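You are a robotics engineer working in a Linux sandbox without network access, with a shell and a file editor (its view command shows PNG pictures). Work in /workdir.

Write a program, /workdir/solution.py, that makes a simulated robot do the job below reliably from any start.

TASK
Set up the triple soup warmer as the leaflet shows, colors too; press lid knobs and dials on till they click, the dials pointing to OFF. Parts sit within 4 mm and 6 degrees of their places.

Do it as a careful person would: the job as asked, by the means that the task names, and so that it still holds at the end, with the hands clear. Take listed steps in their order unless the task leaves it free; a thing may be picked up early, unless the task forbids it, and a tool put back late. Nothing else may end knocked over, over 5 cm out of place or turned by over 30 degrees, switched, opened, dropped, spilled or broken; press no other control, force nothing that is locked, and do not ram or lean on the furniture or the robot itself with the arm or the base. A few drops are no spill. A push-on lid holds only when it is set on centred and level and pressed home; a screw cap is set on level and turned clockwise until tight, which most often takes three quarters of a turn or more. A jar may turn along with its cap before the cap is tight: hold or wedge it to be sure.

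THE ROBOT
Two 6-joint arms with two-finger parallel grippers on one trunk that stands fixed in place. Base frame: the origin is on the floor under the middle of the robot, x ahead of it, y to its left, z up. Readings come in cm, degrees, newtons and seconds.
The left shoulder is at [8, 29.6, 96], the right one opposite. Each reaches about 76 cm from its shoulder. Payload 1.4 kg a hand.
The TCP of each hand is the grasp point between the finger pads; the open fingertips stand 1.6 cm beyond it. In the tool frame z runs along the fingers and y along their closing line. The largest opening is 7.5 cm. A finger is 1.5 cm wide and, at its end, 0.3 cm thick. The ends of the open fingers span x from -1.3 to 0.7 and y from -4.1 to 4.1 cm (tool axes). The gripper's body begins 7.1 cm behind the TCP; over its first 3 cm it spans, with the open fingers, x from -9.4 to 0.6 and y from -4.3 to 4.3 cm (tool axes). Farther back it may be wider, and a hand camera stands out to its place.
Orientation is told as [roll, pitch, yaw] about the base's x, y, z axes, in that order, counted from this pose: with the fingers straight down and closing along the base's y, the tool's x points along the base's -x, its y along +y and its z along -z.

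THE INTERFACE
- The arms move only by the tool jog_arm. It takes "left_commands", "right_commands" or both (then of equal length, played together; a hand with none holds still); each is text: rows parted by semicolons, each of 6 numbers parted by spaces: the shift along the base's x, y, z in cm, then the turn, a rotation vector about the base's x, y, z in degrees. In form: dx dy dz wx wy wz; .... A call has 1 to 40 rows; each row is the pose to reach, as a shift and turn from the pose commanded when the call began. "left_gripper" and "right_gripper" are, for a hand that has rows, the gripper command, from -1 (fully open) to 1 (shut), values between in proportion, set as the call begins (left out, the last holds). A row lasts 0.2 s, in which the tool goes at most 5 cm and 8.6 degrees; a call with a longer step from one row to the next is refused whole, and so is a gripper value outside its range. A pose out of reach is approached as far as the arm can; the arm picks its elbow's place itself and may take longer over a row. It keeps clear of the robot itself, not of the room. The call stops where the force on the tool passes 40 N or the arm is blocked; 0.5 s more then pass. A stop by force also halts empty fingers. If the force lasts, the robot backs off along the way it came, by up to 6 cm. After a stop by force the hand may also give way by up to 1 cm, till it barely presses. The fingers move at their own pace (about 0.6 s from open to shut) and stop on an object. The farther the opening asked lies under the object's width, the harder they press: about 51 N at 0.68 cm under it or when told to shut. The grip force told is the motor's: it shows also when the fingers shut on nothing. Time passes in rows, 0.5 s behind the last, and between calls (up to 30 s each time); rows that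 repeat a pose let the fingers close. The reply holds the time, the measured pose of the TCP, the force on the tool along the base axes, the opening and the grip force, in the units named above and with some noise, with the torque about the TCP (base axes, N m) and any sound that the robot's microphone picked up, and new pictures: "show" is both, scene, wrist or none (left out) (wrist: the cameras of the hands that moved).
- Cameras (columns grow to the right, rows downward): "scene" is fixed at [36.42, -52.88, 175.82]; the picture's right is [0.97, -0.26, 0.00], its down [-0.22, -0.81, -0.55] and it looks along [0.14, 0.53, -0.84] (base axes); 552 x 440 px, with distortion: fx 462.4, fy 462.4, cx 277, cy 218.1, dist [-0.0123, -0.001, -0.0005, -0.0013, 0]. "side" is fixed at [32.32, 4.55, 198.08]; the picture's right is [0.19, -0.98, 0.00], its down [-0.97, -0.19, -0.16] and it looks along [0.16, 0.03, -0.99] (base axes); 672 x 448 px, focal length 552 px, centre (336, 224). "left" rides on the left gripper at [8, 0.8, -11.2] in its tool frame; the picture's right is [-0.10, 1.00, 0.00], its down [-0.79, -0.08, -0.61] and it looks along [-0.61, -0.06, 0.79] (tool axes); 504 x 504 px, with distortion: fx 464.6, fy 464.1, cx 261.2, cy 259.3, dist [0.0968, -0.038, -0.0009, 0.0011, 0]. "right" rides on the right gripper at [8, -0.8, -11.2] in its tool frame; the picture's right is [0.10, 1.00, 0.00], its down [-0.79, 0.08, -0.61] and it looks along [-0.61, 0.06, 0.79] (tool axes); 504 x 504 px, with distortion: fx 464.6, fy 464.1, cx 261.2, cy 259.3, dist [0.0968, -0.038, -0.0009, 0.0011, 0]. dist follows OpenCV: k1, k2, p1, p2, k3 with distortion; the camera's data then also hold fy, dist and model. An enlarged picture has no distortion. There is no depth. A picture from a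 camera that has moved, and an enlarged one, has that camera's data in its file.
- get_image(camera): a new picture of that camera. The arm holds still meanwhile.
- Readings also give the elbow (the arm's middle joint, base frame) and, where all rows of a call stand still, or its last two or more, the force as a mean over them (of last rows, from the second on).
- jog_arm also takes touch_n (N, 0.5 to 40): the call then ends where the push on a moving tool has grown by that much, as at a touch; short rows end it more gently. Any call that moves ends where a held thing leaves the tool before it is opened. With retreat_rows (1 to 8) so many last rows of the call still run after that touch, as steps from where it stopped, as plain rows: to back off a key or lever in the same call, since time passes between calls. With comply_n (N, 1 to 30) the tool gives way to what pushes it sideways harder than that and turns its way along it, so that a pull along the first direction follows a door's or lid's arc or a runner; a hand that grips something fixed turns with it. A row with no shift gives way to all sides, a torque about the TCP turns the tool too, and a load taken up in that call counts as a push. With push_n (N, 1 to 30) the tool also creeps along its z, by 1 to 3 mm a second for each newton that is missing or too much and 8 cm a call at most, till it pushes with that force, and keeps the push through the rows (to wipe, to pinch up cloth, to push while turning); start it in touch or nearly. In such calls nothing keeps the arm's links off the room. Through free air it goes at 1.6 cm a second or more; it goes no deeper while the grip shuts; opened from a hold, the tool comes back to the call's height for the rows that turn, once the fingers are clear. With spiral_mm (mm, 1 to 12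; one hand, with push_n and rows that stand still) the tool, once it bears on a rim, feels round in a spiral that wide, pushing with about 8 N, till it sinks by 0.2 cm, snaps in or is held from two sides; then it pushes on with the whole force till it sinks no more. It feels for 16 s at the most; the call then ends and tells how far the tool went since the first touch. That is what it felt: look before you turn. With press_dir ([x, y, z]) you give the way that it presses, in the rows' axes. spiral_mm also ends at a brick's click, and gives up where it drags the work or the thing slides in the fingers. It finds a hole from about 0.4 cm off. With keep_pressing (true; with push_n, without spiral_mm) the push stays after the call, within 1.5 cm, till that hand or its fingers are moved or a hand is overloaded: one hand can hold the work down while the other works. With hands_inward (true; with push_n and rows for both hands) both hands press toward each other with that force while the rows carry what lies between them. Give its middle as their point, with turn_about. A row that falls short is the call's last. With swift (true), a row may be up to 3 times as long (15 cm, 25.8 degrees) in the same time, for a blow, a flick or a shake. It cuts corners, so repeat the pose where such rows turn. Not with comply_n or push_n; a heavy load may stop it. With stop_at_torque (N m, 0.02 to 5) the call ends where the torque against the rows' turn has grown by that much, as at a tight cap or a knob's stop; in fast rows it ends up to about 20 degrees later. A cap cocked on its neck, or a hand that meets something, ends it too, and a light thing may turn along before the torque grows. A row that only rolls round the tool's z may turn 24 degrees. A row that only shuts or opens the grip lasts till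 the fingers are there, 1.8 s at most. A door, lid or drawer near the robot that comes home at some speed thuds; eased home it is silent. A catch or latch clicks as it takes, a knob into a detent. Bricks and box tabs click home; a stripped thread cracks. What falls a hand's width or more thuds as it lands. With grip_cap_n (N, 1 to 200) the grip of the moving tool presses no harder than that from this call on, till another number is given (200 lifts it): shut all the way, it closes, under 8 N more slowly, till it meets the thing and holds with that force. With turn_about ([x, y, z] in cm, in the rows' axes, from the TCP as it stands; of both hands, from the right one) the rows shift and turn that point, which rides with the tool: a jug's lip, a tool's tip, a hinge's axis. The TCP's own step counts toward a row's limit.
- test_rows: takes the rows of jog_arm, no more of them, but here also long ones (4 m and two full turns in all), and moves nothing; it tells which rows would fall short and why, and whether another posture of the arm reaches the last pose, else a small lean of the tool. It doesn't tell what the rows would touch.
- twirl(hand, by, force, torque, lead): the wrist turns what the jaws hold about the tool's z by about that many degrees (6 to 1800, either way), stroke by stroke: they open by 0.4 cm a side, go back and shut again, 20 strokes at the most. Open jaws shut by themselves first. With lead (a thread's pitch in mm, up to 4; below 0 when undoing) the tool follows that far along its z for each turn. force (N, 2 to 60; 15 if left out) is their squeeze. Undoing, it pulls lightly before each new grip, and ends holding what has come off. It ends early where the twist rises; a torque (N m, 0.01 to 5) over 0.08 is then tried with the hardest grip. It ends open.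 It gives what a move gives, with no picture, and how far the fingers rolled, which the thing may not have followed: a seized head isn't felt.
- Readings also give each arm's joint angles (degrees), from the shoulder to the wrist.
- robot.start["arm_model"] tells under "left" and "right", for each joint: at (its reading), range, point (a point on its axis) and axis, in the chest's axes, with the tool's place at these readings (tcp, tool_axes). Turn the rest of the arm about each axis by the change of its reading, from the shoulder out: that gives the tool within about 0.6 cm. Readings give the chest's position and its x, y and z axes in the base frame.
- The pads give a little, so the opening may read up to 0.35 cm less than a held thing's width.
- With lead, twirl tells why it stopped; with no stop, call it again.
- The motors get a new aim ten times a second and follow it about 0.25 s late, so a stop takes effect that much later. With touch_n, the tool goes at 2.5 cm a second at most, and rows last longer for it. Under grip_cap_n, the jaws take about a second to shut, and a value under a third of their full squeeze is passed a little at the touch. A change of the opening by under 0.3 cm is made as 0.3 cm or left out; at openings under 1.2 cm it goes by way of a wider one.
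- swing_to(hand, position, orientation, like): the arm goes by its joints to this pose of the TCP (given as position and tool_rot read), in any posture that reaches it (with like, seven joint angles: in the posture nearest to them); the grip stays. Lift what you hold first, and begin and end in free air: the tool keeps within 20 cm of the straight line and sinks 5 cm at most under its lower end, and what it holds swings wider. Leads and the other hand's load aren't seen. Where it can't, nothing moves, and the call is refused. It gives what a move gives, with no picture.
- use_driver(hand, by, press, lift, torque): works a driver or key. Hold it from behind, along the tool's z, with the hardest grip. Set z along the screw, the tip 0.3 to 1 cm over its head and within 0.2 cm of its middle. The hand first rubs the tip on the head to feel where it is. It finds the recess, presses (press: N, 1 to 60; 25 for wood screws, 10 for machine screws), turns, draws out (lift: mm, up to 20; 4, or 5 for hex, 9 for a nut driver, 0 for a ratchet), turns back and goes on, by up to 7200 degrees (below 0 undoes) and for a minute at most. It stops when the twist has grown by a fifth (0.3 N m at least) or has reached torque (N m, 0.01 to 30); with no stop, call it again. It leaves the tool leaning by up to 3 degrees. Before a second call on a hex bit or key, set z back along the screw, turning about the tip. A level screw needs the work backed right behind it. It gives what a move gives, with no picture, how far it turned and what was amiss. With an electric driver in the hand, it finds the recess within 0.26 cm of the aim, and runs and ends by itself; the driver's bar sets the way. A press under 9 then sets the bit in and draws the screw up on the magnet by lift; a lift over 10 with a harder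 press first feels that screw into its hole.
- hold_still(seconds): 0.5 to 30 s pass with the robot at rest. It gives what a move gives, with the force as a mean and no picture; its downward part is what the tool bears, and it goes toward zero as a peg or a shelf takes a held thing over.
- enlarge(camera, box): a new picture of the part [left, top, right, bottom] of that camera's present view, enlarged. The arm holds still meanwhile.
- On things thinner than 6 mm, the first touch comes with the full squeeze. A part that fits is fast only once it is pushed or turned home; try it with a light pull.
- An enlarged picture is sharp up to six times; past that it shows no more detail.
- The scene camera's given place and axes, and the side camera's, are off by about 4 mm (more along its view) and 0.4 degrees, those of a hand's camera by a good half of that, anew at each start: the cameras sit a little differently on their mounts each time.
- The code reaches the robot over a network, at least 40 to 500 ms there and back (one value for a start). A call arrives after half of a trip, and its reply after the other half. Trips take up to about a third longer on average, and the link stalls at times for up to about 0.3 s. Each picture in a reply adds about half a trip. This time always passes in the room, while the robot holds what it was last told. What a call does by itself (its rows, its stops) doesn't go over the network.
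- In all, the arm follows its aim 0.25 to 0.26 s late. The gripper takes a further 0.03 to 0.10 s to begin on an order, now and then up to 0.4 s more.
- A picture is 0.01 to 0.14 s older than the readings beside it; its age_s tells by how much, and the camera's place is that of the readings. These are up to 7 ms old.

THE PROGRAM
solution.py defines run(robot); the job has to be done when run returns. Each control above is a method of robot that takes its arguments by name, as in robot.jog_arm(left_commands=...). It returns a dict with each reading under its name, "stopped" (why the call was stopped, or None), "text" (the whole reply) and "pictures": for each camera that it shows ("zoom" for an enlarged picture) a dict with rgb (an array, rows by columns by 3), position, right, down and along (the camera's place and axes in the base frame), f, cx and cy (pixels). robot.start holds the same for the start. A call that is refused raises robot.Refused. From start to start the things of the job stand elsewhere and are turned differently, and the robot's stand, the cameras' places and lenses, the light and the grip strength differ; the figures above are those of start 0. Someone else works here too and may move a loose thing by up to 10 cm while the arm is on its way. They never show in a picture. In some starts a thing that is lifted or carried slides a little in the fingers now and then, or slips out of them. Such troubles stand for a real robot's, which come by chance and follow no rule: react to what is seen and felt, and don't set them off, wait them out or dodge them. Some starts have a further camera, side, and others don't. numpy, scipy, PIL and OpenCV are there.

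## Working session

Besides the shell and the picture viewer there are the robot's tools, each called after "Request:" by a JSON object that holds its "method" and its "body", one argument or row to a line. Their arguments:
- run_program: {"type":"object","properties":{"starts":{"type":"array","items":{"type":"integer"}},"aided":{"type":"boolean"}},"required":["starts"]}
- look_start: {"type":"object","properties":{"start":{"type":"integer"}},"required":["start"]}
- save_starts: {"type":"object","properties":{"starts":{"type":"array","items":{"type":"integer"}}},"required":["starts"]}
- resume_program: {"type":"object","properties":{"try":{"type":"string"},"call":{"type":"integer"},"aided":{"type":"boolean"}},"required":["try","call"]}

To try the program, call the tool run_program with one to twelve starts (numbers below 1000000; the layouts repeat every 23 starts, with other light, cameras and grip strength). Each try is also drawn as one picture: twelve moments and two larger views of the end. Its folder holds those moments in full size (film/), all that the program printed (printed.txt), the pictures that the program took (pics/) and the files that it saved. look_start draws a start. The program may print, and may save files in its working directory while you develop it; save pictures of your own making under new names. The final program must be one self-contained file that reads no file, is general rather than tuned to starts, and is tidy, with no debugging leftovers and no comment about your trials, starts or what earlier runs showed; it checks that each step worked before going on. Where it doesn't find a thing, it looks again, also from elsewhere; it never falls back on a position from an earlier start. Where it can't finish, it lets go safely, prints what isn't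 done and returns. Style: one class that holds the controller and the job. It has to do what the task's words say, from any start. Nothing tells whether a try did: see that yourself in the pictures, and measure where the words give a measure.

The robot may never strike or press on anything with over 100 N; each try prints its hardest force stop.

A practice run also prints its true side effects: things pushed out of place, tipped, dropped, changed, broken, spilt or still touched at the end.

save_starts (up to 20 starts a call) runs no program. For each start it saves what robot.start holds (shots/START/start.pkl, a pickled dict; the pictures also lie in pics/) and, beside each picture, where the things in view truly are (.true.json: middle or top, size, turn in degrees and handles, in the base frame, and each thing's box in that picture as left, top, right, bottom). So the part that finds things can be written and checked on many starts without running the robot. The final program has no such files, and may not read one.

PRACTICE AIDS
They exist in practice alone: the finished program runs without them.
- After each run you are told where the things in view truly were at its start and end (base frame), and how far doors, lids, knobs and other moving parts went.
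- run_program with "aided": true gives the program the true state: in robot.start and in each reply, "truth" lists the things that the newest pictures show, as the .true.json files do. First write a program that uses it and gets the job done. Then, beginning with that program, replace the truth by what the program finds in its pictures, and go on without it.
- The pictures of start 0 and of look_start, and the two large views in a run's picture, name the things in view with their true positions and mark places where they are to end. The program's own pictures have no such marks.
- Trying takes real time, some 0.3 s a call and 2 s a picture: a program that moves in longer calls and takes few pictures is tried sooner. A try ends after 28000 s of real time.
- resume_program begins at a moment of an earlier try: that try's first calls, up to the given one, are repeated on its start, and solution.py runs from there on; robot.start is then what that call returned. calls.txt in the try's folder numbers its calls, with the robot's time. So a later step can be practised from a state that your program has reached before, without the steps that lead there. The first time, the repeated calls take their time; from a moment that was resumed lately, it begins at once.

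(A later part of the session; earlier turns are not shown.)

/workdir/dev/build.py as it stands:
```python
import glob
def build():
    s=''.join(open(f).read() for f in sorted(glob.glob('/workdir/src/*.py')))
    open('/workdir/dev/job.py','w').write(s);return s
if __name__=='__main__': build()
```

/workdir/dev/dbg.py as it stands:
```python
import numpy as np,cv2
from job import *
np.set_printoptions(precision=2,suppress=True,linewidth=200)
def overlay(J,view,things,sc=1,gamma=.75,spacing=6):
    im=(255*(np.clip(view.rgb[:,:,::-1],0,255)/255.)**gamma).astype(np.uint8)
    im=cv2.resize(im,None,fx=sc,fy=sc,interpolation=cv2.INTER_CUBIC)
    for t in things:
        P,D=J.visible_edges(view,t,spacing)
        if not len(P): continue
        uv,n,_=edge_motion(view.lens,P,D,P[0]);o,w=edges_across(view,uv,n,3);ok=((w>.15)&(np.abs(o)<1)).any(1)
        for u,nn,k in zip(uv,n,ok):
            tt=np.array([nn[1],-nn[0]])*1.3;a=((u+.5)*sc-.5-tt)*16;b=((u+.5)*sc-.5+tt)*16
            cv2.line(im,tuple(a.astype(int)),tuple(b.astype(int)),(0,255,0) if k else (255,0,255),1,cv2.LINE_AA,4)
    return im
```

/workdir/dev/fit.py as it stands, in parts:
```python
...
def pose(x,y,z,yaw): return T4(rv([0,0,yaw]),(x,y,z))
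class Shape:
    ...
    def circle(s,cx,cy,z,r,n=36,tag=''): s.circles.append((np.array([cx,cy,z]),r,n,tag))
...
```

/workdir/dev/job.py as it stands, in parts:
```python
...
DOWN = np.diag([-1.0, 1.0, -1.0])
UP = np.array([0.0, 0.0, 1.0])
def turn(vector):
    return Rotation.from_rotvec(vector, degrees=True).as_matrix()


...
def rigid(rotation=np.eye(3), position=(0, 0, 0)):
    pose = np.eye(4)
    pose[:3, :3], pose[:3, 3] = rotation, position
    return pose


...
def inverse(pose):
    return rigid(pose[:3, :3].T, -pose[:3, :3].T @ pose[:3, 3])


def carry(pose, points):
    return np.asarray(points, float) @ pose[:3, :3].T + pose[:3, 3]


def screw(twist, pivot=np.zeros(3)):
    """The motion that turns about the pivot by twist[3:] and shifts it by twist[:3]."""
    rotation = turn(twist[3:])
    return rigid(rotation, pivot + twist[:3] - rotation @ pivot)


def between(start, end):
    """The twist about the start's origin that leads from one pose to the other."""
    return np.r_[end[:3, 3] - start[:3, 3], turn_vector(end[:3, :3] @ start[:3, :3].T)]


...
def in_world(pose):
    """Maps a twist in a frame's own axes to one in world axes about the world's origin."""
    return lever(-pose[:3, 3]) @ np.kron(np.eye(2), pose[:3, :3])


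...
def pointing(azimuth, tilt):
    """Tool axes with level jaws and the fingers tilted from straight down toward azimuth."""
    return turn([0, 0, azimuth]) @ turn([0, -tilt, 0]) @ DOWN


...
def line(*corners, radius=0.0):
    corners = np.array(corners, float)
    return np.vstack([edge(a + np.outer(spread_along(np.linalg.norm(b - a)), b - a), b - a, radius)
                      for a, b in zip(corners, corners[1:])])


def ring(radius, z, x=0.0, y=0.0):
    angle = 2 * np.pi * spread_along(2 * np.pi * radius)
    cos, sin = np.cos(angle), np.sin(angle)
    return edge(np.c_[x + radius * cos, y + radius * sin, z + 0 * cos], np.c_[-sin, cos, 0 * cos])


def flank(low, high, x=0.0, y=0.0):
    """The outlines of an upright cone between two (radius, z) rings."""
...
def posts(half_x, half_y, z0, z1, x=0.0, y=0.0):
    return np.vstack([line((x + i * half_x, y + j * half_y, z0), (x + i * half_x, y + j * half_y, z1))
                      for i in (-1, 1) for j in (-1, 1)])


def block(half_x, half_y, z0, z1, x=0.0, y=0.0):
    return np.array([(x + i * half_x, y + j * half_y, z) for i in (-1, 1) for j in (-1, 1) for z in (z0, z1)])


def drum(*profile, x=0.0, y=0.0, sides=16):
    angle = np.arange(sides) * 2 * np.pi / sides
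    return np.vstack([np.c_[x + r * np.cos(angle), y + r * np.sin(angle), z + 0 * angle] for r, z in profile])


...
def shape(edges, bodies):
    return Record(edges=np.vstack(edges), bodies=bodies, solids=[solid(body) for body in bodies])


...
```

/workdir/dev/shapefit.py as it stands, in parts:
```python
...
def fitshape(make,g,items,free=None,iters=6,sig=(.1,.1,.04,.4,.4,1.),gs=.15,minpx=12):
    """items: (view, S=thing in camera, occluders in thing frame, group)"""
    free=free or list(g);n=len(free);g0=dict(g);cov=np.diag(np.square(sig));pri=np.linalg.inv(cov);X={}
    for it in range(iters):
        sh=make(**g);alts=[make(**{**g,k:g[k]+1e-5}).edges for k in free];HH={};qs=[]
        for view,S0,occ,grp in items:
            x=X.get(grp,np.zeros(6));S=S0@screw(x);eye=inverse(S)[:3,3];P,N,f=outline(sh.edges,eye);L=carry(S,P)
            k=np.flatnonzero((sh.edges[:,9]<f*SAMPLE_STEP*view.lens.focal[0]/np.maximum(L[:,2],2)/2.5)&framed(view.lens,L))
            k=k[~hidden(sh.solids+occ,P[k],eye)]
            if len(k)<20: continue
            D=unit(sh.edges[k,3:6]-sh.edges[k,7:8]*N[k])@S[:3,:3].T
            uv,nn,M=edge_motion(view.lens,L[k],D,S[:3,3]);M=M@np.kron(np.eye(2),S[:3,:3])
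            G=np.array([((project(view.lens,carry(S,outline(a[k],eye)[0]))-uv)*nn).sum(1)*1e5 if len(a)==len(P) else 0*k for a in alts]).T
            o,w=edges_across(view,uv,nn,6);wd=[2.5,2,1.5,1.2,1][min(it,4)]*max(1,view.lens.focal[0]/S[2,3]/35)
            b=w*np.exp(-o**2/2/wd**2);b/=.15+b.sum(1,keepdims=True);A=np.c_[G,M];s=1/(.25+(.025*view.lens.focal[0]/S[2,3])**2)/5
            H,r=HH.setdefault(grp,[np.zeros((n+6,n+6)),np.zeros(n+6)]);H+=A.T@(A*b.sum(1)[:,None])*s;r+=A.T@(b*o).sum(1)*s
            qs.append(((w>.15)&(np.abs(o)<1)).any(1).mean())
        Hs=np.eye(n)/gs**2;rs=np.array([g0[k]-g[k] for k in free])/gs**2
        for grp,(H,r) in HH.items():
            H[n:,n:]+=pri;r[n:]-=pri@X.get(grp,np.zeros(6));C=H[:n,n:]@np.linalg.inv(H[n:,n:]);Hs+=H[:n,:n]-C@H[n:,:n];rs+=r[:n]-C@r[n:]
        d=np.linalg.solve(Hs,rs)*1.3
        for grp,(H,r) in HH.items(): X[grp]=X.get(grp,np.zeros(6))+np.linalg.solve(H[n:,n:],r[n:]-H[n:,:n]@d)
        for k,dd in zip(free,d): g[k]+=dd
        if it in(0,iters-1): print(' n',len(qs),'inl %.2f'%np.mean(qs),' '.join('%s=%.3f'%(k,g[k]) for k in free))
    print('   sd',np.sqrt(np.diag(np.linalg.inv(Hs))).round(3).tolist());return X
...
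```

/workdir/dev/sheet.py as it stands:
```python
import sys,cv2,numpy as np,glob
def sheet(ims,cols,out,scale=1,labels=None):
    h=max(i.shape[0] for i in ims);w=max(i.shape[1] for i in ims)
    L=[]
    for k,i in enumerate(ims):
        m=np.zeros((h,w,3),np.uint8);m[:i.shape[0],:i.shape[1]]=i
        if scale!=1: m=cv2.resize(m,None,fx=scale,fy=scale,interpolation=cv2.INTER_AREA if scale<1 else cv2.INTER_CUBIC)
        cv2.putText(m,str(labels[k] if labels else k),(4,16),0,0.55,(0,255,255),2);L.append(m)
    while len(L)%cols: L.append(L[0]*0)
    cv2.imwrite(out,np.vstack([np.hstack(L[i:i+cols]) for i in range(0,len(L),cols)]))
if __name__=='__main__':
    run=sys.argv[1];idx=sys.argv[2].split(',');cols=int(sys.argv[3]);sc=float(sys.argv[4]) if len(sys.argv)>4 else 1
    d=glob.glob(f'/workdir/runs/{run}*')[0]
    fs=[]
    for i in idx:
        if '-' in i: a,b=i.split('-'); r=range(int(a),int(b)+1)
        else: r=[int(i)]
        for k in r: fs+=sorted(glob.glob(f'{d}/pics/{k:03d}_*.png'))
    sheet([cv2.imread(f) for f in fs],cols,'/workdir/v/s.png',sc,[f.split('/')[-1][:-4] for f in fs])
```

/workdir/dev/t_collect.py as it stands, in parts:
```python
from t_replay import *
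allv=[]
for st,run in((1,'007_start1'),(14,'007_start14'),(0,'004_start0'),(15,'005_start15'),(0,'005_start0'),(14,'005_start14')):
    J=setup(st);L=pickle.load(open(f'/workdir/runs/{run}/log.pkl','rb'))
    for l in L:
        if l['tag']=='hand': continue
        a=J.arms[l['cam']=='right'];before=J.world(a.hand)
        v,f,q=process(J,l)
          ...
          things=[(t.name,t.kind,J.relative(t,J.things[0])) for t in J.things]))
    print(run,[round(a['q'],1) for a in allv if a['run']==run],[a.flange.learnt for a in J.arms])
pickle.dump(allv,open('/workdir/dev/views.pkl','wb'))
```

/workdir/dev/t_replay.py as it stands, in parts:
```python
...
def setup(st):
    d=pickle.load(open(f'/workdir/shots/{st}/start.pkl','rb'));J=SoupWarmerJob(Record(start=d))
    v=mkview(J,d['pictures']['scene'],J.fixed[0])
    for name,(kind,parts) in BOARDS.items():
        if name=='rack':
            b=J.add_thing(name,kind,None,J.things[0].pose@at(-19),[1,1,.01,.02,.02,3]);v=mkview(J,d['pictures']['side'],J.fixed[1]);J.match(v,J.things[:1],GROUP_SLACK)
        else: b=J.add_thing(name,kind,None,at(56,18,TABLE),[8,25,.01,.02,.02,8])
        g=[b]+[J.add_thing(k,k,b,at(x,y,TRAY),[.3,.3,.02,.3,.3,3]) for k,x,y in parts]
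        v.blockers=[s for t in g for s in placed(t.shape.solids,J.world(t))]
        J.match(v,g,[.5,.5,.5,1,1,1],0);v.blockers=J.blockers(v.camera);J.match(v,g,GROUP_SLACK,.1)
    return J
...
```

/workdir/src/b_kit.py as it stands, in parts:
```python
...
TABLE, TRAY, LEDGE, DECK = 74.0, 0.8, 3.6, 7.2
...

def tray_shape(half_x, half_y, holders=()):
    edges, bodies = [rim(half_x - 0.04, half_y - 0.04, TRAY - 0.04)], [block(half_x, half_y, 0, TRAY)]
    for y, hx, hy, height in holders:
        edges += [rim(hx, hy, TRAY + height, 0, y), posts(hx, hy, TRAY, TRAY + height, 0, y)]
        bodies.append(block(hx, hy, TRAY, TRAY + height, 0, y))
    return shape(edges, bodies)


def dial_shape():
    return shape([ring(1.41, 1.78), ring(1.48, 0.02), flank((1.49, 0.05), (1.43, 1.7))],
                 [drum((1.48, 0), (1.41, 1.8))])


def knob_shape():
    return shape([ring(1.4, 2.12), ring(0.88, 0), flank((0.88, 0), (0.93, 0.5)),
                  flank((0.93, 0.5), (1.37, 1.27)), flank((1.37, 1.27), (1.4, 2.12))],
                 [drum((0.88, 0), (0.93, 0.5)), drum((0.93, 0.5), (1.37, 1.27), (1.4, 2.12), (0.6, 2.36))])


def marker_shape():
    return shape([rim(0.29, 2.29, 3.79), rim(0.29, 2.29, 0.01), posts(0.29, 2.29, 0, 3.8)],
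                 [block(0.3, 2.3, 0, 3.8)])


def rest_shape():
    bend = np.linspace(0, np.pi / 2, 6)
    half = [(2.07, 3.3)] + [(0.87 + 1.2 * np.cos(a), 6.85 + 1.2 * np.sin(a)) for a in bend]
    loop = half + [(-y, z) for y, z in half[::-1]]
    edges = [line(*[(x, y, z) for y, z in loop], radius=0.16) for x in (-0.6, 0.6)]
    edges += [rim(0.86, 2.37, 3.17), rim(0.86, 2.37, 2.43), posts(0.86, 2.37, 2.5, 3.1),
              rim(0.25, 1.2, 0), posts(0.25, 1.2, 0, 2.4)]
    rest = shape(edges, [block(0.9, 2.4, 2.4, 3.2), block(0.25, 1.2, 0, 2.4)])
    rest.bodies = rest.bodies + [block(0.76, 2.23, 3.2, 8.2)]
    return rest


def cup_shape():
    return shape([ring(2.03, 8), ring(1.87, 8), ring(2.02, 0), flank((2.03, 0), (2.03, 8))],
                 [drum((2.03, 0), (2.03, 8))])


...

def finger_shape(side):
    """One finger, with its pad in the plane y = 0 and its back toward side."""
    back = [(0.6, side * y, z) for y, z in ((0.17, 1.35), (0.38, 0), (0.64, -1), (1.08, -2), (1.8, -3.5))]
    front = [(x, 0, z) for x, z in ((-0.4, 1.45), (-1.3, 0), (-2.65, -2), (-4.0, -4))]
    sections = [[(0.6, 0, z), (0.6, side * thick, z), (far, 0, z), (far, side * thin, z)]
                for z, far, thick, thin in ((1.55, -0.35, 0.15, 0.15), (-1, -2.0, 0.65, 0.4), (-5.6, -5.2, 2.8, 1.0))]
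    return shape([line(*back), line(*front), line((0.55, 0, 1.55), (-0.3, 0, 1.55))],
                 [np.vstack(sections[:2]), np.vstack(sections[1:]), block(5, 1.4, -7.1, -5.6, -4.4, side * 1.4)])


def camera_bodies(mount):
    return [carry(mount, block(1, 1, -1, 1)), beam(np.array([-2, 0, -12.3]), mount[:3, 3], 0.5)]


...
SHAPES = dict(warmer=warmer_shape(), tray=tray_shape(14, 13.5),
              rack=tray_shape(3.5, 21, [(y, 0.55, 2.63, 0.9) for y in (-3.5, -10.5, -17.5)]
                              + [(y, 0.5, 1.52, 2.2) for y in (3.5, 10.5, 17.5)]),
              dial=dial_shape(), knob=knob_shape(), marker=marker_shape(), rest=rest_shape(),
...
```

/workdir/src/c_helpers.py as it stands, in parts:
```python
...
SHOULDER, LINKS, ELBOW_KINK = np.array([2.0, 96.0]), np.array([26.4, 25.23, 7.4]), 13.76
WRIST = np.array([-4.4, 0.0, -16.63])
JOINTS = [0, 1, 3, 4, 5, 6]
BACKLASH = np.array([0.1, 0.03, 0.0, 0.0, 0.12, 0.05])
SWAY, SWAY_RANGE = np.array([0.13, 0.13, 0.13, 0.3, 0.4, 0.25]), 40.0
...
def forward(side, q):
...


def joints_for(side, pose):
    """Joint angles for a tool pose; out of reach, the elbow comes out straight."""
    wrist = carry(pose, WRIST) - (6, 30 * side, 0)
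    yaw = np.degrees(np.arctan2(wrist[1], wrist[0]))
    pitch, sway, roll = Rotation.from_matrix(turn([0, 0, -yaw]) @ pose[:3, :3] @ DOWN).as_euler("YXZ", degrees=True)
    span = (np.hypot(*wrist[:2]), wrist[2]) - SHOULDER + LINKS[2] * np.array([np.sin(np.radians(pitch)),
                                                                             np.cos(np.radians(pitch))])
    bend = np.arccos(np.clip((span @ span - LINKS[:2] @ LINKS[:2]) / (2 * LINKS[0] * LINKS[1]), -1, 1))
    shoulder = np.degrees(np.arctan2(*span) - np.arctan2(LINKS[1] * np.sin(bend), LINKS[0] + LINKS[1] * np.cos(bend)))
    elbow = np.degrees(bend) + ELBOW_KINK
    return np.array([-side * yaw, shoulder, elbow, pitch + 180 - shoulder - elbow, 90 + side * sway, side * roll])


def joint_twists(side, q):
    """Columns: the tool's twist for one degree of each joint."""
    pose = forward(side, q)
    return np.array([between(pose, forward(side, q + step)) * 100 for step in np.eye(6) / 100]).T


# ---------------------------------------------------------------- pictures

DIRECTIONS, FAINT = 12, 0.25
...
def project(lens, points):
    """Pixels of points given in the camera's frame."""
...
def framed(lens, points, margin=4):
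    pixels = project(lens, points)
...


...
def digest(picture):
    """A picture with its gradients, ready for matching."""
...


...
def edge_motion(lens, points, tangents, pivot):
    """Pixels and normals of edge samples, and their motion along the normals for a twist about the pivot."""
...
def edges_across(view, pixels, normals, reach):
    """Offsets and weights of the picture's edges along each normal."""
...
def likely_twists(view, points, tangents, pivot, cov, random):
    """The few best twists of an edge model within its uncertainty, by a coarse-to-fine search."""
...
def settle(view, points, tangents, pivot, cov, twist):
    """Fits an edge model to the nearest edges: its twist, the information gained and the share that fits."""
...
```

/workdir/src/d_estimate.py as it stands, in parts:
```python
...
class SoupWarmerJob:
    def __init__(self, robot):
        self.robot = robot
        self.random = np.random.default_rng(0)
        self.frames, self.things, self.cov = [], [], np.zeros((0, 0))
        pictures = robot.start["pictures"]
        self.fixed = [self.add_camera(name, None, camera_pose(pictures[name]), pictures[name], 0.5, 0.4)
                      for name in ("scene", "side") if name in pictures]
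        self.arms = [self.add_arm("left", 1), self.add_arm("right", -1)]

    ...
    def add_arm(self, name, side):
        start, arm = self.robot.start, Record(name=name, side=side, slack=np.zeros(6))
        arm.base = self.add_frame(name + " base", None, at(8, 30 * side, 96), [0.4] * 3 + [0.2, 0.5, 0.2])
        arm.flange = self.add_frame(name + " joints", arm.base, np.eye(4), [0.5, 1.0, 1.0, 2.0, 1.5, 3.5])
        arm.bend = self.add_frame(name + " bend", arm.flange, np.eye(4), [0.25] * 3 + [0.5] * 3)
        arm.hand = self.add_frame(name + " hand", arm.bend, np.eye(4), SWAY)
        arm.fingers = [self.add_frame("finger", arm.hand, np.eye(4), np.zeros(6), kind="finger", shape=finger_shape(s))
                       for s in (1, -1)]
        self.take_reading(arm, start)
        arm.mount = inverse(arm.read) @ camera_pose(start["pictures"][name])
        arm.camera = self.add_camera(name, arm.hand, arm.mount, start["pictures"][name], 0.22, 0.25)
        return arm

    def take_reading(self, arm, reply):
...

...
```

```bash
cd /workdir && python3 - <<'E'
s=open('src/b_kit.py').read()
a=s.index('def tray_shape');b=s.index('def finger_shape')
s=s[:a]+'''def tray_shape(half_x, half_y, holders=()):
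    edges, bodies = [rim(half_x - 0.06, half_y - 0.06, TRAY - 0.06)], [block(half_x, half_y, 0, TRAY)]
    for y, hx, hy, top in holders:
        edges += [rim(hx, hy, top, 0, y), posts(hx, hy, TRAY, top, 0, y)]
        bodies.append(block(hx, hy, TRAY, top, 0, y))
    return shape(edges, bodies)


def dial_shape():
    return shape([ring(1.39, 1.79), ring(1.5, 0.04), flank((1.5, 0.05), (1.49, 1.6))],
                 [drum((1.5, 0), (1.49, 1.6), (1.39, 1.8))])


def knob_shape():
    return shape([ring(1.4, 2.12), ring(0.9, 0), flank((0.87, 0), (0.95, 0.52)),
                  flank((0.95, 0.52), (1.38, 1.3)), flank((1.38, 1.3), (1.4, 2.12))],
                 [drum((0.88, 0), (0.95, 0.52)), drum((0.95, 0.52), (1.38, 1.3), (1.4, 2.12), (0.6, 2.36))])


def marker_shape():
    return shape([rim(0.275, 2.285, 3.79), rim(0.275, 2.285, 0.01), posts(0.275, 2.285, 0, 3.8)],
                 [block(0.28, 2.29, 0, 3.8)])


def rest_shape():
    half = [(2.02, 3.6), (2.02, 6.67), (1.93, 7.22), (1.6, 7.7), (1.03, 7.97)]
    loop = half + [(-y, z) for y, z in half[::-1]]
    edges = [line(*[(x, y, z) for y, z in loop], radius=0.175) for x in (-0.655, 0.655)]
    edges += [rim(0.84, 2.36, 3.54), rim(0.84, 2.36, 2.28), posts(0.84, 2.36, 2.4, 3.4),
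              rim(0.25, 1.2, 0), posts(0.25, 1.2, 0, 2.2)]
    rest = shape(edges, [block(0.84, 2.36, 2.28, 3.54), block(0.25, 1.2, 0, 2.28)])
    rest.bodies = rest.bodies + [np.array([(x, y, z) for y, z in loop for x in (-0.8, 0.8)])]
    return rest


def cup_shape():
    return shape([ring(2.02, 7.95), ring(1.87, 7.99), ring(2.02, 0), flank((2.035, 0), (2.035, 8))],
                 [drum((2.03, 0), (2.03, 7.95))])


def crock_shape():
    return shape([ring(5.62, 7.17), ring(4.67, 7.17), ring(5.63, 6.33), ring(4.67, 0.25),
                  flank((4.68, 0.5), (5.05, 6.3))],
                 [drum((4.63, 0), (5.0, 6.33), sides=24), drum((5.64, 6.33), (5.62, 7.17), sides=24)])


def lid_shape():
    lid = shape([ring(5.2, 0.975), ring(5.2, 0.73), ring(4.09, 1.08), ring(0.895, 2.83), ring(0.895, 1.85),
                 flank((0.895, 1.85), (0.895, 2.83)), flank((0.38, 2.83), (0.38, 3.85))],
                [drum((5.2, 0.73), (5.2, 0.975), sides=24), drum((0.895, 1.85), (0.895, 2.83)),
                 block(0.25, 0.25, 2.83, 4)])
    lid.bodies = lid.bodies + [drum((4.4, 0), (4.1, 1.1), (1, 1.8))]
    return lid


'''+s[b:]
s=s.replace('''[(y, 0.55, 2.63, 0.9) for y in (-3.5, -10.5, -17.5)]
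                              + [(y, 0.5, 1.52, 2.2) for y in (3.5, 10.5, 17.5)]''','''[(y, 0.52, 2.69, 1.95) for y in (-3.5, -10.5, -17.5)]
                              + [(y, 0.66, 1.52, 2.95) for y in (3.5, 10.5, 17.5)]''')
open('src/b_kit.py','w').write(s)
E
cd dev && sed -i 's/print(run,.*/print(run,np.mean([a["q"] for a in allv if a["run"]==run]))/' t_collect.py && python3 t_collect.py && cat > t_fingers.py <<'E'
from shapefit import *
from sheet import sheet
V=pickle.load(open('/workdir/dev/views.pkl','rb'))
G=dict(b0=.17,b1=.28,b2=.38,b3=.64,b4=1.08,b5=1.8,f0=-.4,f1=-.87,f2=-1.3,f3=-2.65,f4=-4.,tz=1.55,nx=.6,ny=.6,fy=0.)
def mk(gap,b0,b1,b2,b3,b4,b5,f0,f1,f2,f3,f4,tz,nx,ny,fy):
    e=[]
    for s in(1,-1):
        o=gap/2
        e+=[line(*[(nx+(ny-nx)*(1.35-z)/4.85,s*(o+y),z) for y,z in((b0,1.35),(b1,.7),(b2,0),(b3,-1),(b4,-2),(b5,-3.5))]),line(*[(x,s*(o+fy),z) for x,z in((f0,1.35),(f1,.7),(f2,0),(f3,-2),(f4,-4))]),line((.5,s*(o+.08),tz),(-.25,s*(o+.08),tz))]
    return np.vstack(e)
P=[]
for st in range(23):
    d=pickle.load(open(f'/workdir/shots/{st}/start.pkl','rb'));J=SoupWarmerJob(Record(start=d))
    for a in J.arms: P.append((d['pictures'][a.name],inverse(a.mount),a.gap,(st,a.name)))
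P+=[(v['pic'],inverse(v['mount']),v['gap'],(v['st'],v['cam'])) for v in V if v['tag']=='fing']
P=[(digest(p),S,g,k,p['rgb']) for p,S,g,k in P];X={};rng=np.random.default_rng(0)
M=lambda S:np.linalg.solve(in_world(np.eye(4)),in_world(inverse(S)))
free=list(G);n=len(free);G0=dict(G)
for it in range(12):
    HH={};qs=[]
    for view,S0,gap,grp,_ in P:
        e=mk(gap,**G);cov=np.diag([.22]*3+[.25]*3)**2
        if grp not in X:
            L=carry(S0,e[:,:3]);k=framed(view.lens,L);D=e[k,3:6]@S0[:3,:3].T
            X[grp]=max((settle(view,L[k],D,np.zeros(3),cov,t) for t in likely_twists(view,L[k],D,np.zeros(3),cov,rng)),key=lambda f:f.score).twist
        S=screw(X[grp])@S0;L=carry(S,e[:,:3]);k=framed(view.lens,L);D=e[k,3:6]@S[:3,:3].T
        uv,nn,Mo=edge_motion(view.lens,L[k],D,np.zeros(3))
        Gj=np.array([((project(view.lens,carry(S,a[k,:3]))-uv)*nn).sum(1)*1e5 if len(a)==len(e) else 0*uv[:,0] for a in [mk(gap,**{**G,f:G[f]+1e-5}) for f in free]]).T
        o,w=edges_across(view,uv,nn,8);wd=max(1,4-it*.4);b=w*np.exp(-o**2/2/wd**2);b/=.15+b.sum(1,keepdims=True);A=np.c_[Gj,Mo]
        H,r=HH.setdefault(grp,[np.zeros((n+6,n+6)),np.zeros(n+6)]);H+=A.T@(A*b.sum(1)[:,None])/5;r+=A.T@(b*o).sum(1)/5;qs.append(((w>.15)&(np.abs(o)<1)).any(1).mean())
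    Hs=np.eye(n)/.15**2;rs=np.array([G0[k]-G[k] for k in free])/.15**2;pri=np.linalg.inv(cov)
    for grp,(H,r) in HH.items():
        H[n:,n:]+=pri;r[n:]-=pri@X[grp];C=H[:n,n:]@np.linalg.inv(H[n:,n:]);Hs+=H[:n,:n]-C@H[n:,:n];rs+=r[:n]-C@r[n:]
    d=np.linalg.solve(Hs,rs)
    for grp,(H,r) in HH.items(): X[grp]=X[grp]+np.linalg.solve(H[n:,n:],r[n:]-H[n:,:n]@d)
    for k,dd in zip(free,d): G[k]+=dd
    print('inl %.2f'%np.mean(qs),' '.join('%s=%.2f'%kv for kv in G.items()))
x=np.array(list(X.values()));print(x.mean(0),x.std(0));print(np.sqrt(np.diag(np.linalg.inv(Hs))))
ims=[]
for view,S0,gap,grp,rgb in P[-24::4]:
    im=cv2.resize((255*(rgb[130:450,:,::-1]/255.)**.5).astype(np.uint8),None,fx=1.8,fy=1.8,interpolation=cv2.INTER_CUBIC)
    for p in (project(view.lens,carry(screw(X[grp])@S0,mk(gap,**G)[:,:3]))-(0,130)+.5)*1.8: cv2.circle(im,(int(p[0]),int(p[1])),0,(0,255,0))
    ims.append(im)
sheet(ims,2,'/workdir/v/s.png')
E
python3 t_fingers.py
```

```text
007_start1 0.7926928987748967
007_start14 0.801192964088685
004_start0 0.7028861430223645
005_start15 0.767811324317284
005_start0 0.794194814039776
005_start14 0.7902323764293325
inl 0.50 b0=0.28 b1=0.34 b2=0.48 b3=0.68 b4=0.91 b5=1.43 f0=-0.58 f1=-1.07 f2=-1.72 f3=-3.02 f4=-4.27 tz=1.63 nx=0.48 ny=0.89 fy=0.02
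inl 0.63 b0=0.24 b1=0.34 b2=0.49 b3=0.60 b4=0.84 b5=1.36 f0=-0.61 f1=-1.16 f2=-1.81 f3=-3.02 f4=-4.31 tz=1.59 nx=0.58 ny=0.94 fy=0.03
inl 0.68 b0=0.23 b1=0.35 b2=0.47 b3=0.59 b4=0.84 b5=1.40 f0=-0.67 f1=-1.24 f2=-1.86 f3=-3.07 f4=-4.36 tz=1.64 nx=0.67 ny=0.93 fy=0.04
inl 0.74 b0=0.23 b1=0.34 b2=0.45 b3=0.58 b4=0.83 b5=1.42 f0=-0.68 f1=-1.26 f2=-1.88 f3=-3.09 f4=-4.39 tz=1.63 nx=0.72 ny=0.92 fy=0.05
inl 0.77 b0=0.22 b1=0.33 b2=0.45 b3=0.58 b4=0.83 b5=1.42 f0=-0.70 f1=-1.27 f2=-1.89 f3=-3.11 f4=-4.41 tz=1.62 nx=0.73 ny=0.91 fy=0.05
inl 0.78 b0=0.22 b1=0.33 b2=0.45 b3=0.57 b4=0.82 b5=1.41 f0=-0.70 f1=-1.28 f2=-1.90 f3=-3.12 f4=-4.42 tz=1.61 nx=0.73 ny=0.91 fy=0.06
inl 0.79 b0=0.23 b1=0.34 b2=0.45 b3=0.57 b4=0.82 b5=1.41 f0=-0.70 f1=-1.29 f2=-1.90 f3=-3.12 f4=-4.42 tz=1.60 nx=0.73 ny=0.92 fy=0.06
inl 0.79 b0=0.24 b1=0.35 b2=0.46 b3=0.58 b4=0.82 b5=1.40 f0=-0.70 f1=-1.29 f2=-1.90 f3=-3.12 f4=-4.43 tz=1.60 nx=0.71 ny=0.92 fy=0.06
inl 0.80 b0=0.27 b1=0.37 b2=0.47 b3=0.59 b4=0.83 b5=1.40 f0=-0.69 f1=-1.29 f2=-1.89 f3=-3.12 f4=-4.43 tz=1.60 nx=0.68 ny=0.92 fy=0.06
inl 0.80 b0=0.30 b1=0.39 b2=0.49 b3=0.60 b4=0.84 b5=1.40 f0=-0.70 f1=-1.29 f2=-1.90 f3=-3.12 f4=-4.43 tz=1.61 nx=0.66 ny=0.93 fy=0.06
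inl 0.81 b0=0.31 b1=0.40 b2=0.50 b3=0.61 b4=0.85 b5=1.41 f0=-0.71 f1=-1.30 f2=-1.90 f3=-3.13 f4=-4.44 tz=1.62 nx=0.66 ny=0.93 fy=0.06
inl 0.81 b0=0.32 b1=0.40 b2=0.50 b3=0.61 b4=0.86 b5=1.41 f0=-0.72 f1=-1.32 f2=-1.91 f3=-3.14 f4=-4.45 tz=1.63 nx=0.65 ny=0.93 fy=0.06
[-0.05  0.01  0.14 -0.02 -0.01  0.02] [0.14 0.13 0.23 0.1  0.12 0.26]
[0.01 0.01 0.01 0.01 0.01 0.02 0.04 0.04 0.03 0.03 0.03 0.02 0.03 0.03 0.  ]
```

View /workdir/v/s.png

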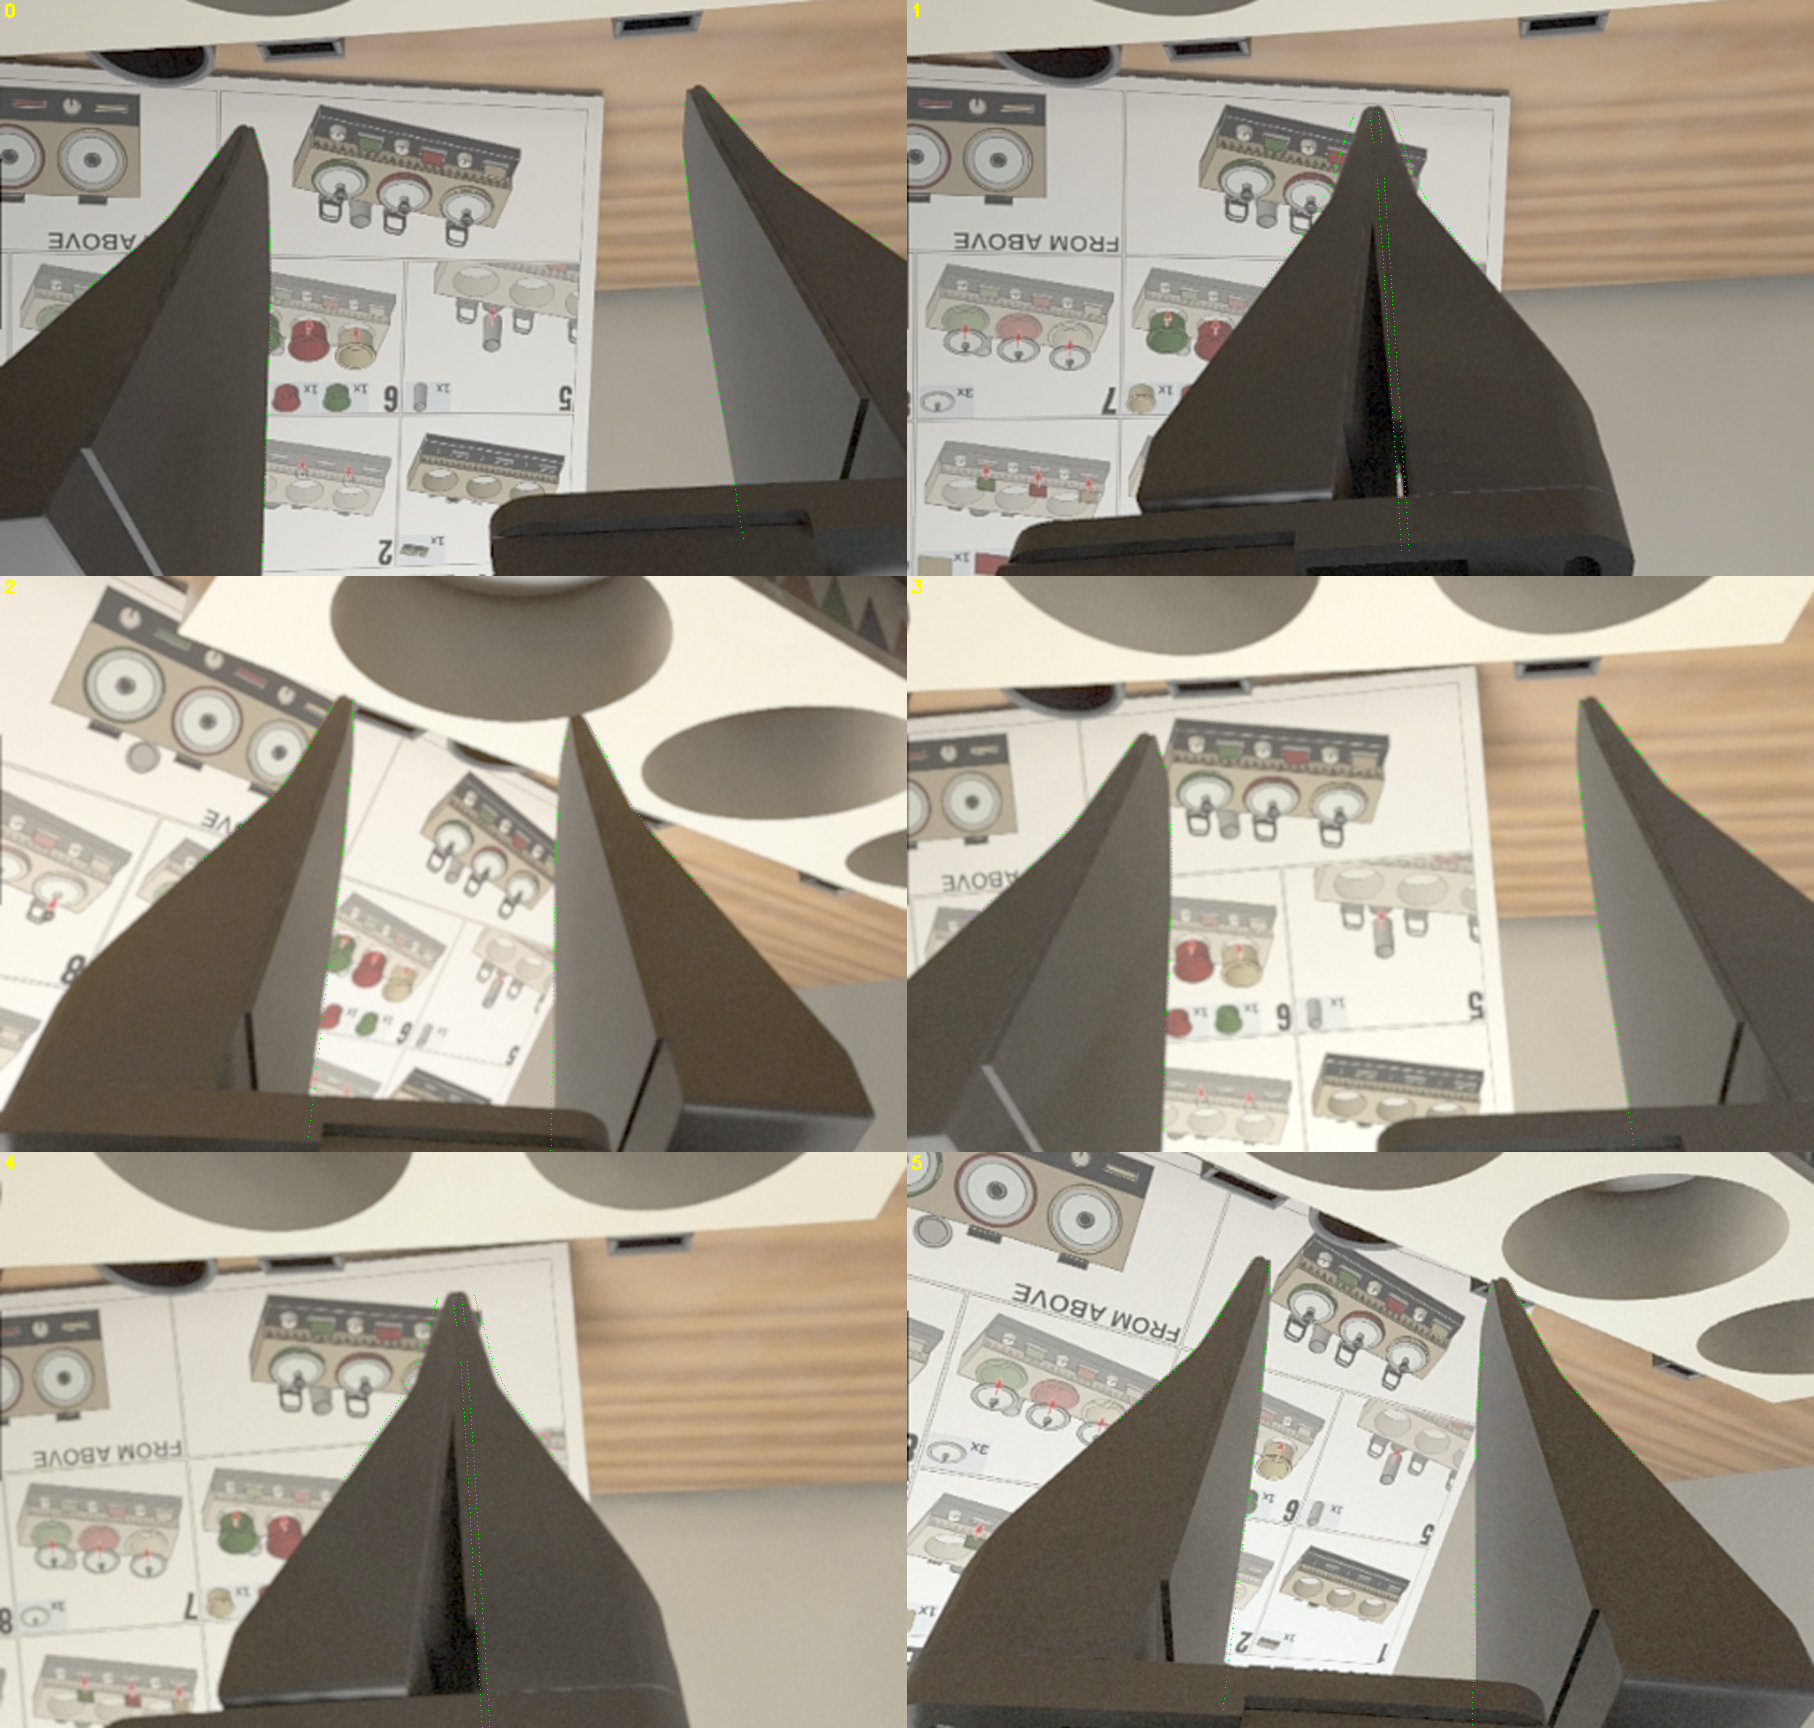

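```bash
cd /workdir && python3 - <<'E'
s=open('src/b_kit.py').read()
a=s.index('def finger_shape');b=s.index('def camera_bodies')
s=s[:a]+'''def finger_shape(side):
    """One finger, with its pad in the plane y = 0 and its back toward side."""
    back = [(x, side * y, z) for x, y, z in ((0.65, 0.32, 1.35), (0.73, 0.5, 0), (0.79, 0.61, -1),
                                             (0.84, 0.86, -2), (0.93, 1.41, -3.5))]
    front = [(x, side * 0.06, z) for x, z in ((-0.72, 1.35), (-1.91, 0), (-3.14, -2), (-4.1, -3.5))]
    sections = [[(near, 0, z), (near, side * thick, z), (far, 0, z), (far, side * thin, z)]
                for z, near, far, thick, thin in ((1.6, 0.65, -0.45, 0.28, 0.25), (0, 0.7, -1.88, 0.48, 0.35),
                                                  (-1.5, 0.8, -2.8, 0.7, 0.45), (-5.6, 1, -5.4, 2.4, 1))]
    return shape([line(*back), line(*front)],
                 [np.vstack(sections[:3]), np.vstack(sections[2:]), block(5, 1.4, -7.1, -5.6, -4.4, side * 1.4)])


'''+s[b:]
open('src/b_kit.py','w').write(s)
s=open('src/c_helpers.py').read()
a=s.index('def joints_for');b=s.index('def joint_twists')
s=s[:a]+'''def joints_for(side, pose):
    """Joint angles for one or many tool poses; out of reach, the elbow comes out straight."""
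    x, y, z = (pose[..., :3, :3] @ WRIST + pose[..., :3, 3] - (6, 30 * side, 0)).T
    yaw = np.degrees(np.arctan2(y, x))
    hand = turn(np.multiply.outer(-yaw, UP)) @ pose[..., :3, :3] @ DOWN
    pitch, sway, roll = Rotation.from_matrix(hand).as_euler("YXZ", degrees=True).T
    out = np.hypot(x, y) - SHOULDER[0] + LINKS[2] * np.sin(np.radians(pitch))
    up = z - SHOULDER[1] + LINKS[2] * np.cos(np.radians(pitch))
    upper, lower = LINKS[:2]
    bend = np.arccos(np.clip((out ** 2 + up ** 2 - upper ** 2 - lower ** 2) / (2 * upper * lower), -1, 1))
    shoulder = np.degrees(np.arctan2(out, up) - np.arctan2(lower * np.sin(bend), upper + lower * np.cos(bend)))
    elbow = np.degrees(bend) + ELBOW_KINK
    return np.stack([-side * yaw, shoulder, elbow, pitch + 180 - shoulder - elbow, 90 + side * sway, side * roll], -1)


def joint_room(q):
    """How many degrees the joints keep from their limits."""
    return np.minimum(q - JOINT_RANGE[0], JOINT_RANGE[1] - q).min(-1)


'''+s[b:]
s=s.replace('''JOINTS = [0, 1, 3, 4, 5, 6]
''','''JOINT_RANGE = np.array([[-120, -30, 22, -86, 30, -116], [120, 116, 150, 86, 150, 116]])
FRICTION = np.array([0.22, 0.95, 0.55, 0.6, 0.5, 0.45])
''')
open('src/c_helpers.py','w').write(s)
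s=open('src/d_estimate.py').read()
s=s.replace('''        self.take_reading(arm, start)
''','''        self.take_reading(arm, start)
        arm.aim, arm.sag, arm.load = arm.q, np.zeros(6), None
''')
open('src/d_estimate.py','w').write(s)
E
cat > src/e_motion.py <<'E'

    # ------------------------------------------------------------ moving

    def send(self, arm, aims, **options):
        """Plays commanded joint angles as rows."""
        for first in range(0, len(aims), 40):
            origin, batch = forward(arm.side, arm.aim), aims[first:first + 40]
            rows = ";".join(" ".join(f"{v:.4f}" for v in between(origin, forward(arm.side, aim))) for aim in batch)
            reply = self.robot.jog_arm(**{arm.name + "_commands": rows}, **options)
            self.take_reading(arm, reply)
            arm.aim = batch[-1]
            if reply["stopped"]:
                arm.aim = arm.q + arm.sag
                raise RuntimeError(reply["stopped"])
        return reply

    def glide(self, arm, legs, speed=1.0, free=True, **options):
        """Follows legs of joint angles, easing each in and out and leading the joints through their friction."""
        aims, q, lead, heading_to = [], arm.q, arm.aim - arm.q, np.zeros(6)
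        for leg in legs:
            leg = np.vstack([q, leg])
            steps = np.abs(np.diff(leg, axis=0))
            reach = np.linalg.norm(joint_twists(arm.side, leg[len(leg) // 2])[:3], axis=0)
            poses = [forward(arm.side, point) for point in leg]
            moves = np.array([between(a, b) for a, b in zip(poses, poses[1:])])
            length = np.r_[0, np.cumsum(np.max([np.linalg.norm(moves[:, :3], axis=1) / 3.6, steps.max(1) / 8,
                                                np.linalg.norm(moves[:, 3:], axis=1) / 6], axis=0) + 1e-6)]
            share = np.linspace(0, 1, int(1.5 * length[-1] / speed) + 3)
            track = np.array([np.interp(share ** 2 * (3 - 2 * share) * length[-1], length, joint) for joint in leg.T]).T
            for i, point in enumerate(track):
                ahead = track[min(i + 2, len(track) - 1)] - track[max(i - 1, 0)]
                heading_to = np.where(np.abs(ahead) > 0.02, np.sign(ahead), heading_to)
                wanted = np.where(heading_to == 0, lead, arm.sag + heading_to * FRICTION)
                lead = lead + (wanted - lead) * (0.7 if i == 0 else 1)
                aims.append(point + lead)
            q = leg[-1]
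        reply = self.send(arm, aims, **options)
        if free:
            arm.sag = arm.sag + np.abs(heading_to) * (0.7 if length[-1] < 1 else 0.3) * (q - arm.q)
        return reply
E
cat > solution.py <<'E'
import sys,pickle,time
sys.path.insert(0,'/workdir/dev')
from dbg import *
def run(robot):
    J=SoupWarmerJob(robot);a=J.arms[1];rng=np.random.default_rng(0);rec=[]
    def go(T,n=1,**k):
        q=joints_for(a.side,T);L=a.q+np.outer(np.arange(1,n+1)/n,q-a.q);r=J.glide(a,[L],**k);return q,r
    def rep(tag,T,q,r): print(tag,'dq',a.q-q,'dx',between(T,a.read),'sag',a.sag,'t',r['t'])
    T=rigid(pointing(10,20),(45,-20,95));rep('go',T,*go(T,8,right_gripper=1))
    for tilt,x in((15,56.5),(42,56.5)):
        for z in(88,84,82,81,80.5):
            T=rigid(pointing(10,tilt),(x,-20,z));rep('down',T,*go(T,4))
        for k in range(12):
            dq=np.zeros(6);js=[[3,4],[1,2,3],[0],[0,1,2,3,4,5]][k%4];dq[js]=rng.choice([-1,1],len(js))*rng.uniform(.1,.4,len(js));q0=a.q
            J.glide(a,[q0+dq]);print('fine want',dq,'got',a.q-q0)
        T=rigid(pointing(10,tilt),(x,-20,76.3));rep('touch',T,*go(T,4,free=False))
        q0=a.q.copy();Jt=joint_twists(a.side,q0);K=np.array([80,80,80,20,10,10.])
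        def push(F):
            dq=np.degrees(Jt[:3].T@np.array(F)/100/np.radians(1)/K)
            r=J.send(a,list(np.linspace(a.aim,q0+dq,5)[1:])+[q0+dq]*3);Jn=joint_twists(a.side,a.q)
            tau=(Jn[:3].T@r['right_wrist_force']/100+np.radians(Jn[3:]).T@r['right_torque'])/np.radians(1)
            print('push',F,'F',r['right_wrist_force'],'lead',a.aim-a.q,'tau',tau,'pos',a.read[:3,3]);rec.append((a.aim-a.q,tau))
        try:
            for F in([0,0,-3],[0,0,-6],[0,0,-10],[0,0,-15],[0,4,-15],[0,-4,-15],[4,0,-15],[-4,0,-15],[0,0,-8],[0,0,0]): push(F)
        except Exception as e: print('stop',e)
        r=robot.jog_arm(right_commands=';'.join(['0 0 0 0 0 0']*10),push_n=15,press_dir=[0,0,-1]);print(r['text']);J.take_reading(a,r)
        r=robot.jog_arm(right_commands=';'.join(['0 0 0 0 0 0']*3));J.take_reading(a,r);print('after',r['right_wrist_force'],a.read[:3,3])
        T=rigid(pointing(10,tilt),(x,-20,88));rep('up',T,*go(T,4,free=False));a.aim=a.q+np.array([0,-1,.5,0,0,0])
E
python3 dev/build.py
```

```text
(no output)
```

Request:
{"method": "run_program", "body": {
  "starts": [0]
}}

```text
start 0: the program ran to its end; ended at 102 s after 63 calls; force stops 0; side effects: none; picture: runs/008_start0/film.png
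truly, at the start (base frame, cm): warmer base middle [64.3, 18.0, 77.6], turned -90.0 degrees; small cream crock middle [63.9, 49.6, 78.4], turned -88.0 degrees; small crock lid middle [63.7, -13.2, 76.8], turned -90.0 degrees; lid rest middle [46.1, 35.9, 78.9], turned -88.0 degrees; potato soup marker middle [47.0, 0.9, 76.7], turned -88.0 degrees; small red crock middle [49.1, 62.8, 78.4], turned -88.0 degrees; small crock lid middle [49.3, -26.8, 76.8], turned -90.0 degrees; lid rest middle [46.3, 28.9, 78.9], turned -88.0 degrees; chili soup marker middle [46.6, 14.9, 76.7], turned -88.0 degrees; small green crock middle [63.5, 63.2, 78.4], turned -88.0 degrees; small crock lid middle [63.7, -26.8, 76.8], turned -90.0 degrees; lid rest middle [46.5, 21.9, 78.9], turned -88.0 degrees; pea soup marker middle [46.8, 7.9, 76.7], turned -88.0 degrees; steel spoon cup middle [49.5, 49.3, 78.8], turned -88.0 degrees; black lid knob middle [52.0, -9.0, 76.0], turned -90.0 degrees; white heat dial middle [46.0, -9.0, 75.7], turned -65.0 degrees
truly, at the end (base frame, cm): warmer base middle [64.3, 18.0, 77.6], turned -90.0 degrees; small cream crock middle [63.9, 49.6, 78.4], turned -88.0 degrees; small crock lid middle [63.7, -13.2, 76.8], turned -90.0 degrees; lid rest middle [46.1, 35.9, 78.9], turned -88.0 degrees; potato soup marker middle [47.0, 0.9, 76.7], turned -88.0 degrees; small red crock middle [49.1, 62.8, 78.4], turned -88.0 degrees; small crock lid middle [52.3, -27.0, 76.8], turned -90.0 degrees; lid rest middle [46.3, 28.9, 78.9], turned -88.0 degrees; chili soup marker middle [46.6, 14.9, 76.7], turned -88.0 degrees; small green crock middle [63.5, 63.2, 78.4], turned -88.0 degrees; small crock lid middle [63.7, -26.8, 76.8], turned -90.0 degrees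; lid rest middle [46.5, 21.9, 78.9], turned -88.0 degrees; pea soup marker middle [46.8, 7.9, 76.7], turned -88.0 degrees; steel spoon cup middle [49.5, 49.3, 78.8], turned -88.0 degrees; black lid knob middle [52.0, -9.0, 76.0], turned -90.0 degrees; white heat dial middle [46.0, -9.0, 75.7], turned -65.0 degrees
6.4
push [0, 0, -3] F [-0.1, 1.0, 2.4] lead [ 0.13  1.26  0.62  1.02 -0.03  0.09] tau [ 0.53 -1.2  -0.78 -0.32 -0.2   0.07] pos [ 57.07 -19.9   77.56]
push [0, 0, -6] F [-0.8, -0.3, 4.9] lead [ 0.11  2.22  1.23  2.35 -0.07  0.08] tau [-0.03 -2.34 -1.29 -0.53  0.01 -0.04] pos [ 57.05 -19.89  77.46]
push [0, 0, -10] F [-3.3, -0.6, 11.1] lead [ 0.08  3.52  1.99  4.07 -0.12  0.05] tau [ 0.06 -4.88 -2.21 -0.75 -0.02 -0.02] pos [ 56.97 -19.88  77.3 ]
push [0, 0, -15] F [-1.6, -1.0, 15.2] lead [ 0.01  5.15  3.04  6.14 -0.2  -0.  ] tau [-0.35 -7.17 -4.05 -1.57  0.13 -0.03] pos [ 56.9  -19.84  77.14]
push [0, 4, -15] F [-1.3, -2.6, 13.9] lead [ 1.14  5.14  2.6   6.   -3.54  0.9 ] tau [-1.21 -6.6  -3.71 -1.48  0.45 -0.11] pos [ 56.82 -19.42  77.18]
push [0, -4, -15] F [-2.3, 3.9, 13.2] lead [-1.18  5.39  2.81  7.11  3.22 -0.79] tau [ 2.22 -6.27 -3.57 -1.42 -0.74  0.23] pos [ 56.9  -20.2   77.13]
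push [4, 0, -15] F [-4.9, -0.4, 11.8] lead [-0.15  4.77  1.72  4.35  0.42 -0.07] tau [ 0.35 -5.   -1.91 -0.6  -0.13  0.  ] pos [ 56.99 -19.99  77.24]
push [-4, 0, -15] F [-0.9, -0.3, 14.5] lead [ 0.09  5.77  3.23  9.39 -0.88  0.24] tau [-0.02 -7.04 -4.21 -1.75 -0.   -0.02] pos [ 56.67 -19.68  76.98]
push [0, 0, -8] F [-1.1, 0.8, 4.6] lead [ 0.01  3.05  0.99  4.1  -0.22  0.16] tau [ 0.51 -2.12 -1.11 -0.43 -0.17  0.07] pos [ 56.97 -19.86  77.4 ]
push [0, 0, 0] F [-1.4, -0.1, -0.1] lead [ 0.16  0.4  -0.16  0.26 -0.09  0.34] tau [ 0.09  0.26  0.51  0.25 -0.04  0.02] pos [ 57.22 -19.94  77.78]
t: 98.9
left_position: [31.64, 23.92, 101.83]
left_tool_rot: [0.4, -0.4, -0.2]
left_wrist_force: [0.0, -0.1, 0.5]
left_mean force: [-0.04, -0.02, 0.01]
left_torque: [0.01, 0.01, 0.01]
left_finger_gap: 7.5
left_grip_force: 0.0
left_joint angles: [11.7, 7.7, 0.0, 87.6, 84.4, 90.5, 11.5]
left_elbow: [11.39, 28.89, 122.21]
right_position: [59.02, -19.53, 77.44]
right_tool_rot: [-0.2, -48.3, 10.3]
right_wrist_force: [-5.0, -0.7, 8.3]
right_mean force: [-5.82, -0.85, 7.89]
right_torque: [-0.03, 0.1, -0.02]
right_finger_gap: 0.0
right_grip_force: 39.4
right_joint angles: [11.4, 46.0, 0.0, 102.1, -16.4, 91.1, 0.8]
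right_elbow: [26.59, -25.8, 114.29]
right joints allow a turn about the tool's z of: [120.0, -120.0]
chest position: [-0.02, -0.0, 96.02]
chest axes: [[1.0, 0.0, 0.0002], [0.0, 1.0, 0.0], [-0.0002, 0.0, 1.0]]
after [-4.0, -0.5, 8.6] [ 59.03 -19.54  77.45]
up dq [-0.07  4.11  3.46 -7.27 -0.22 -0.12] dx [-0.02 -0.01 -4.06  0.02  0.31  0.17] sag [ 0.23  0.31  0.49 -0.19 -0.41  0.32] t 102.3
```

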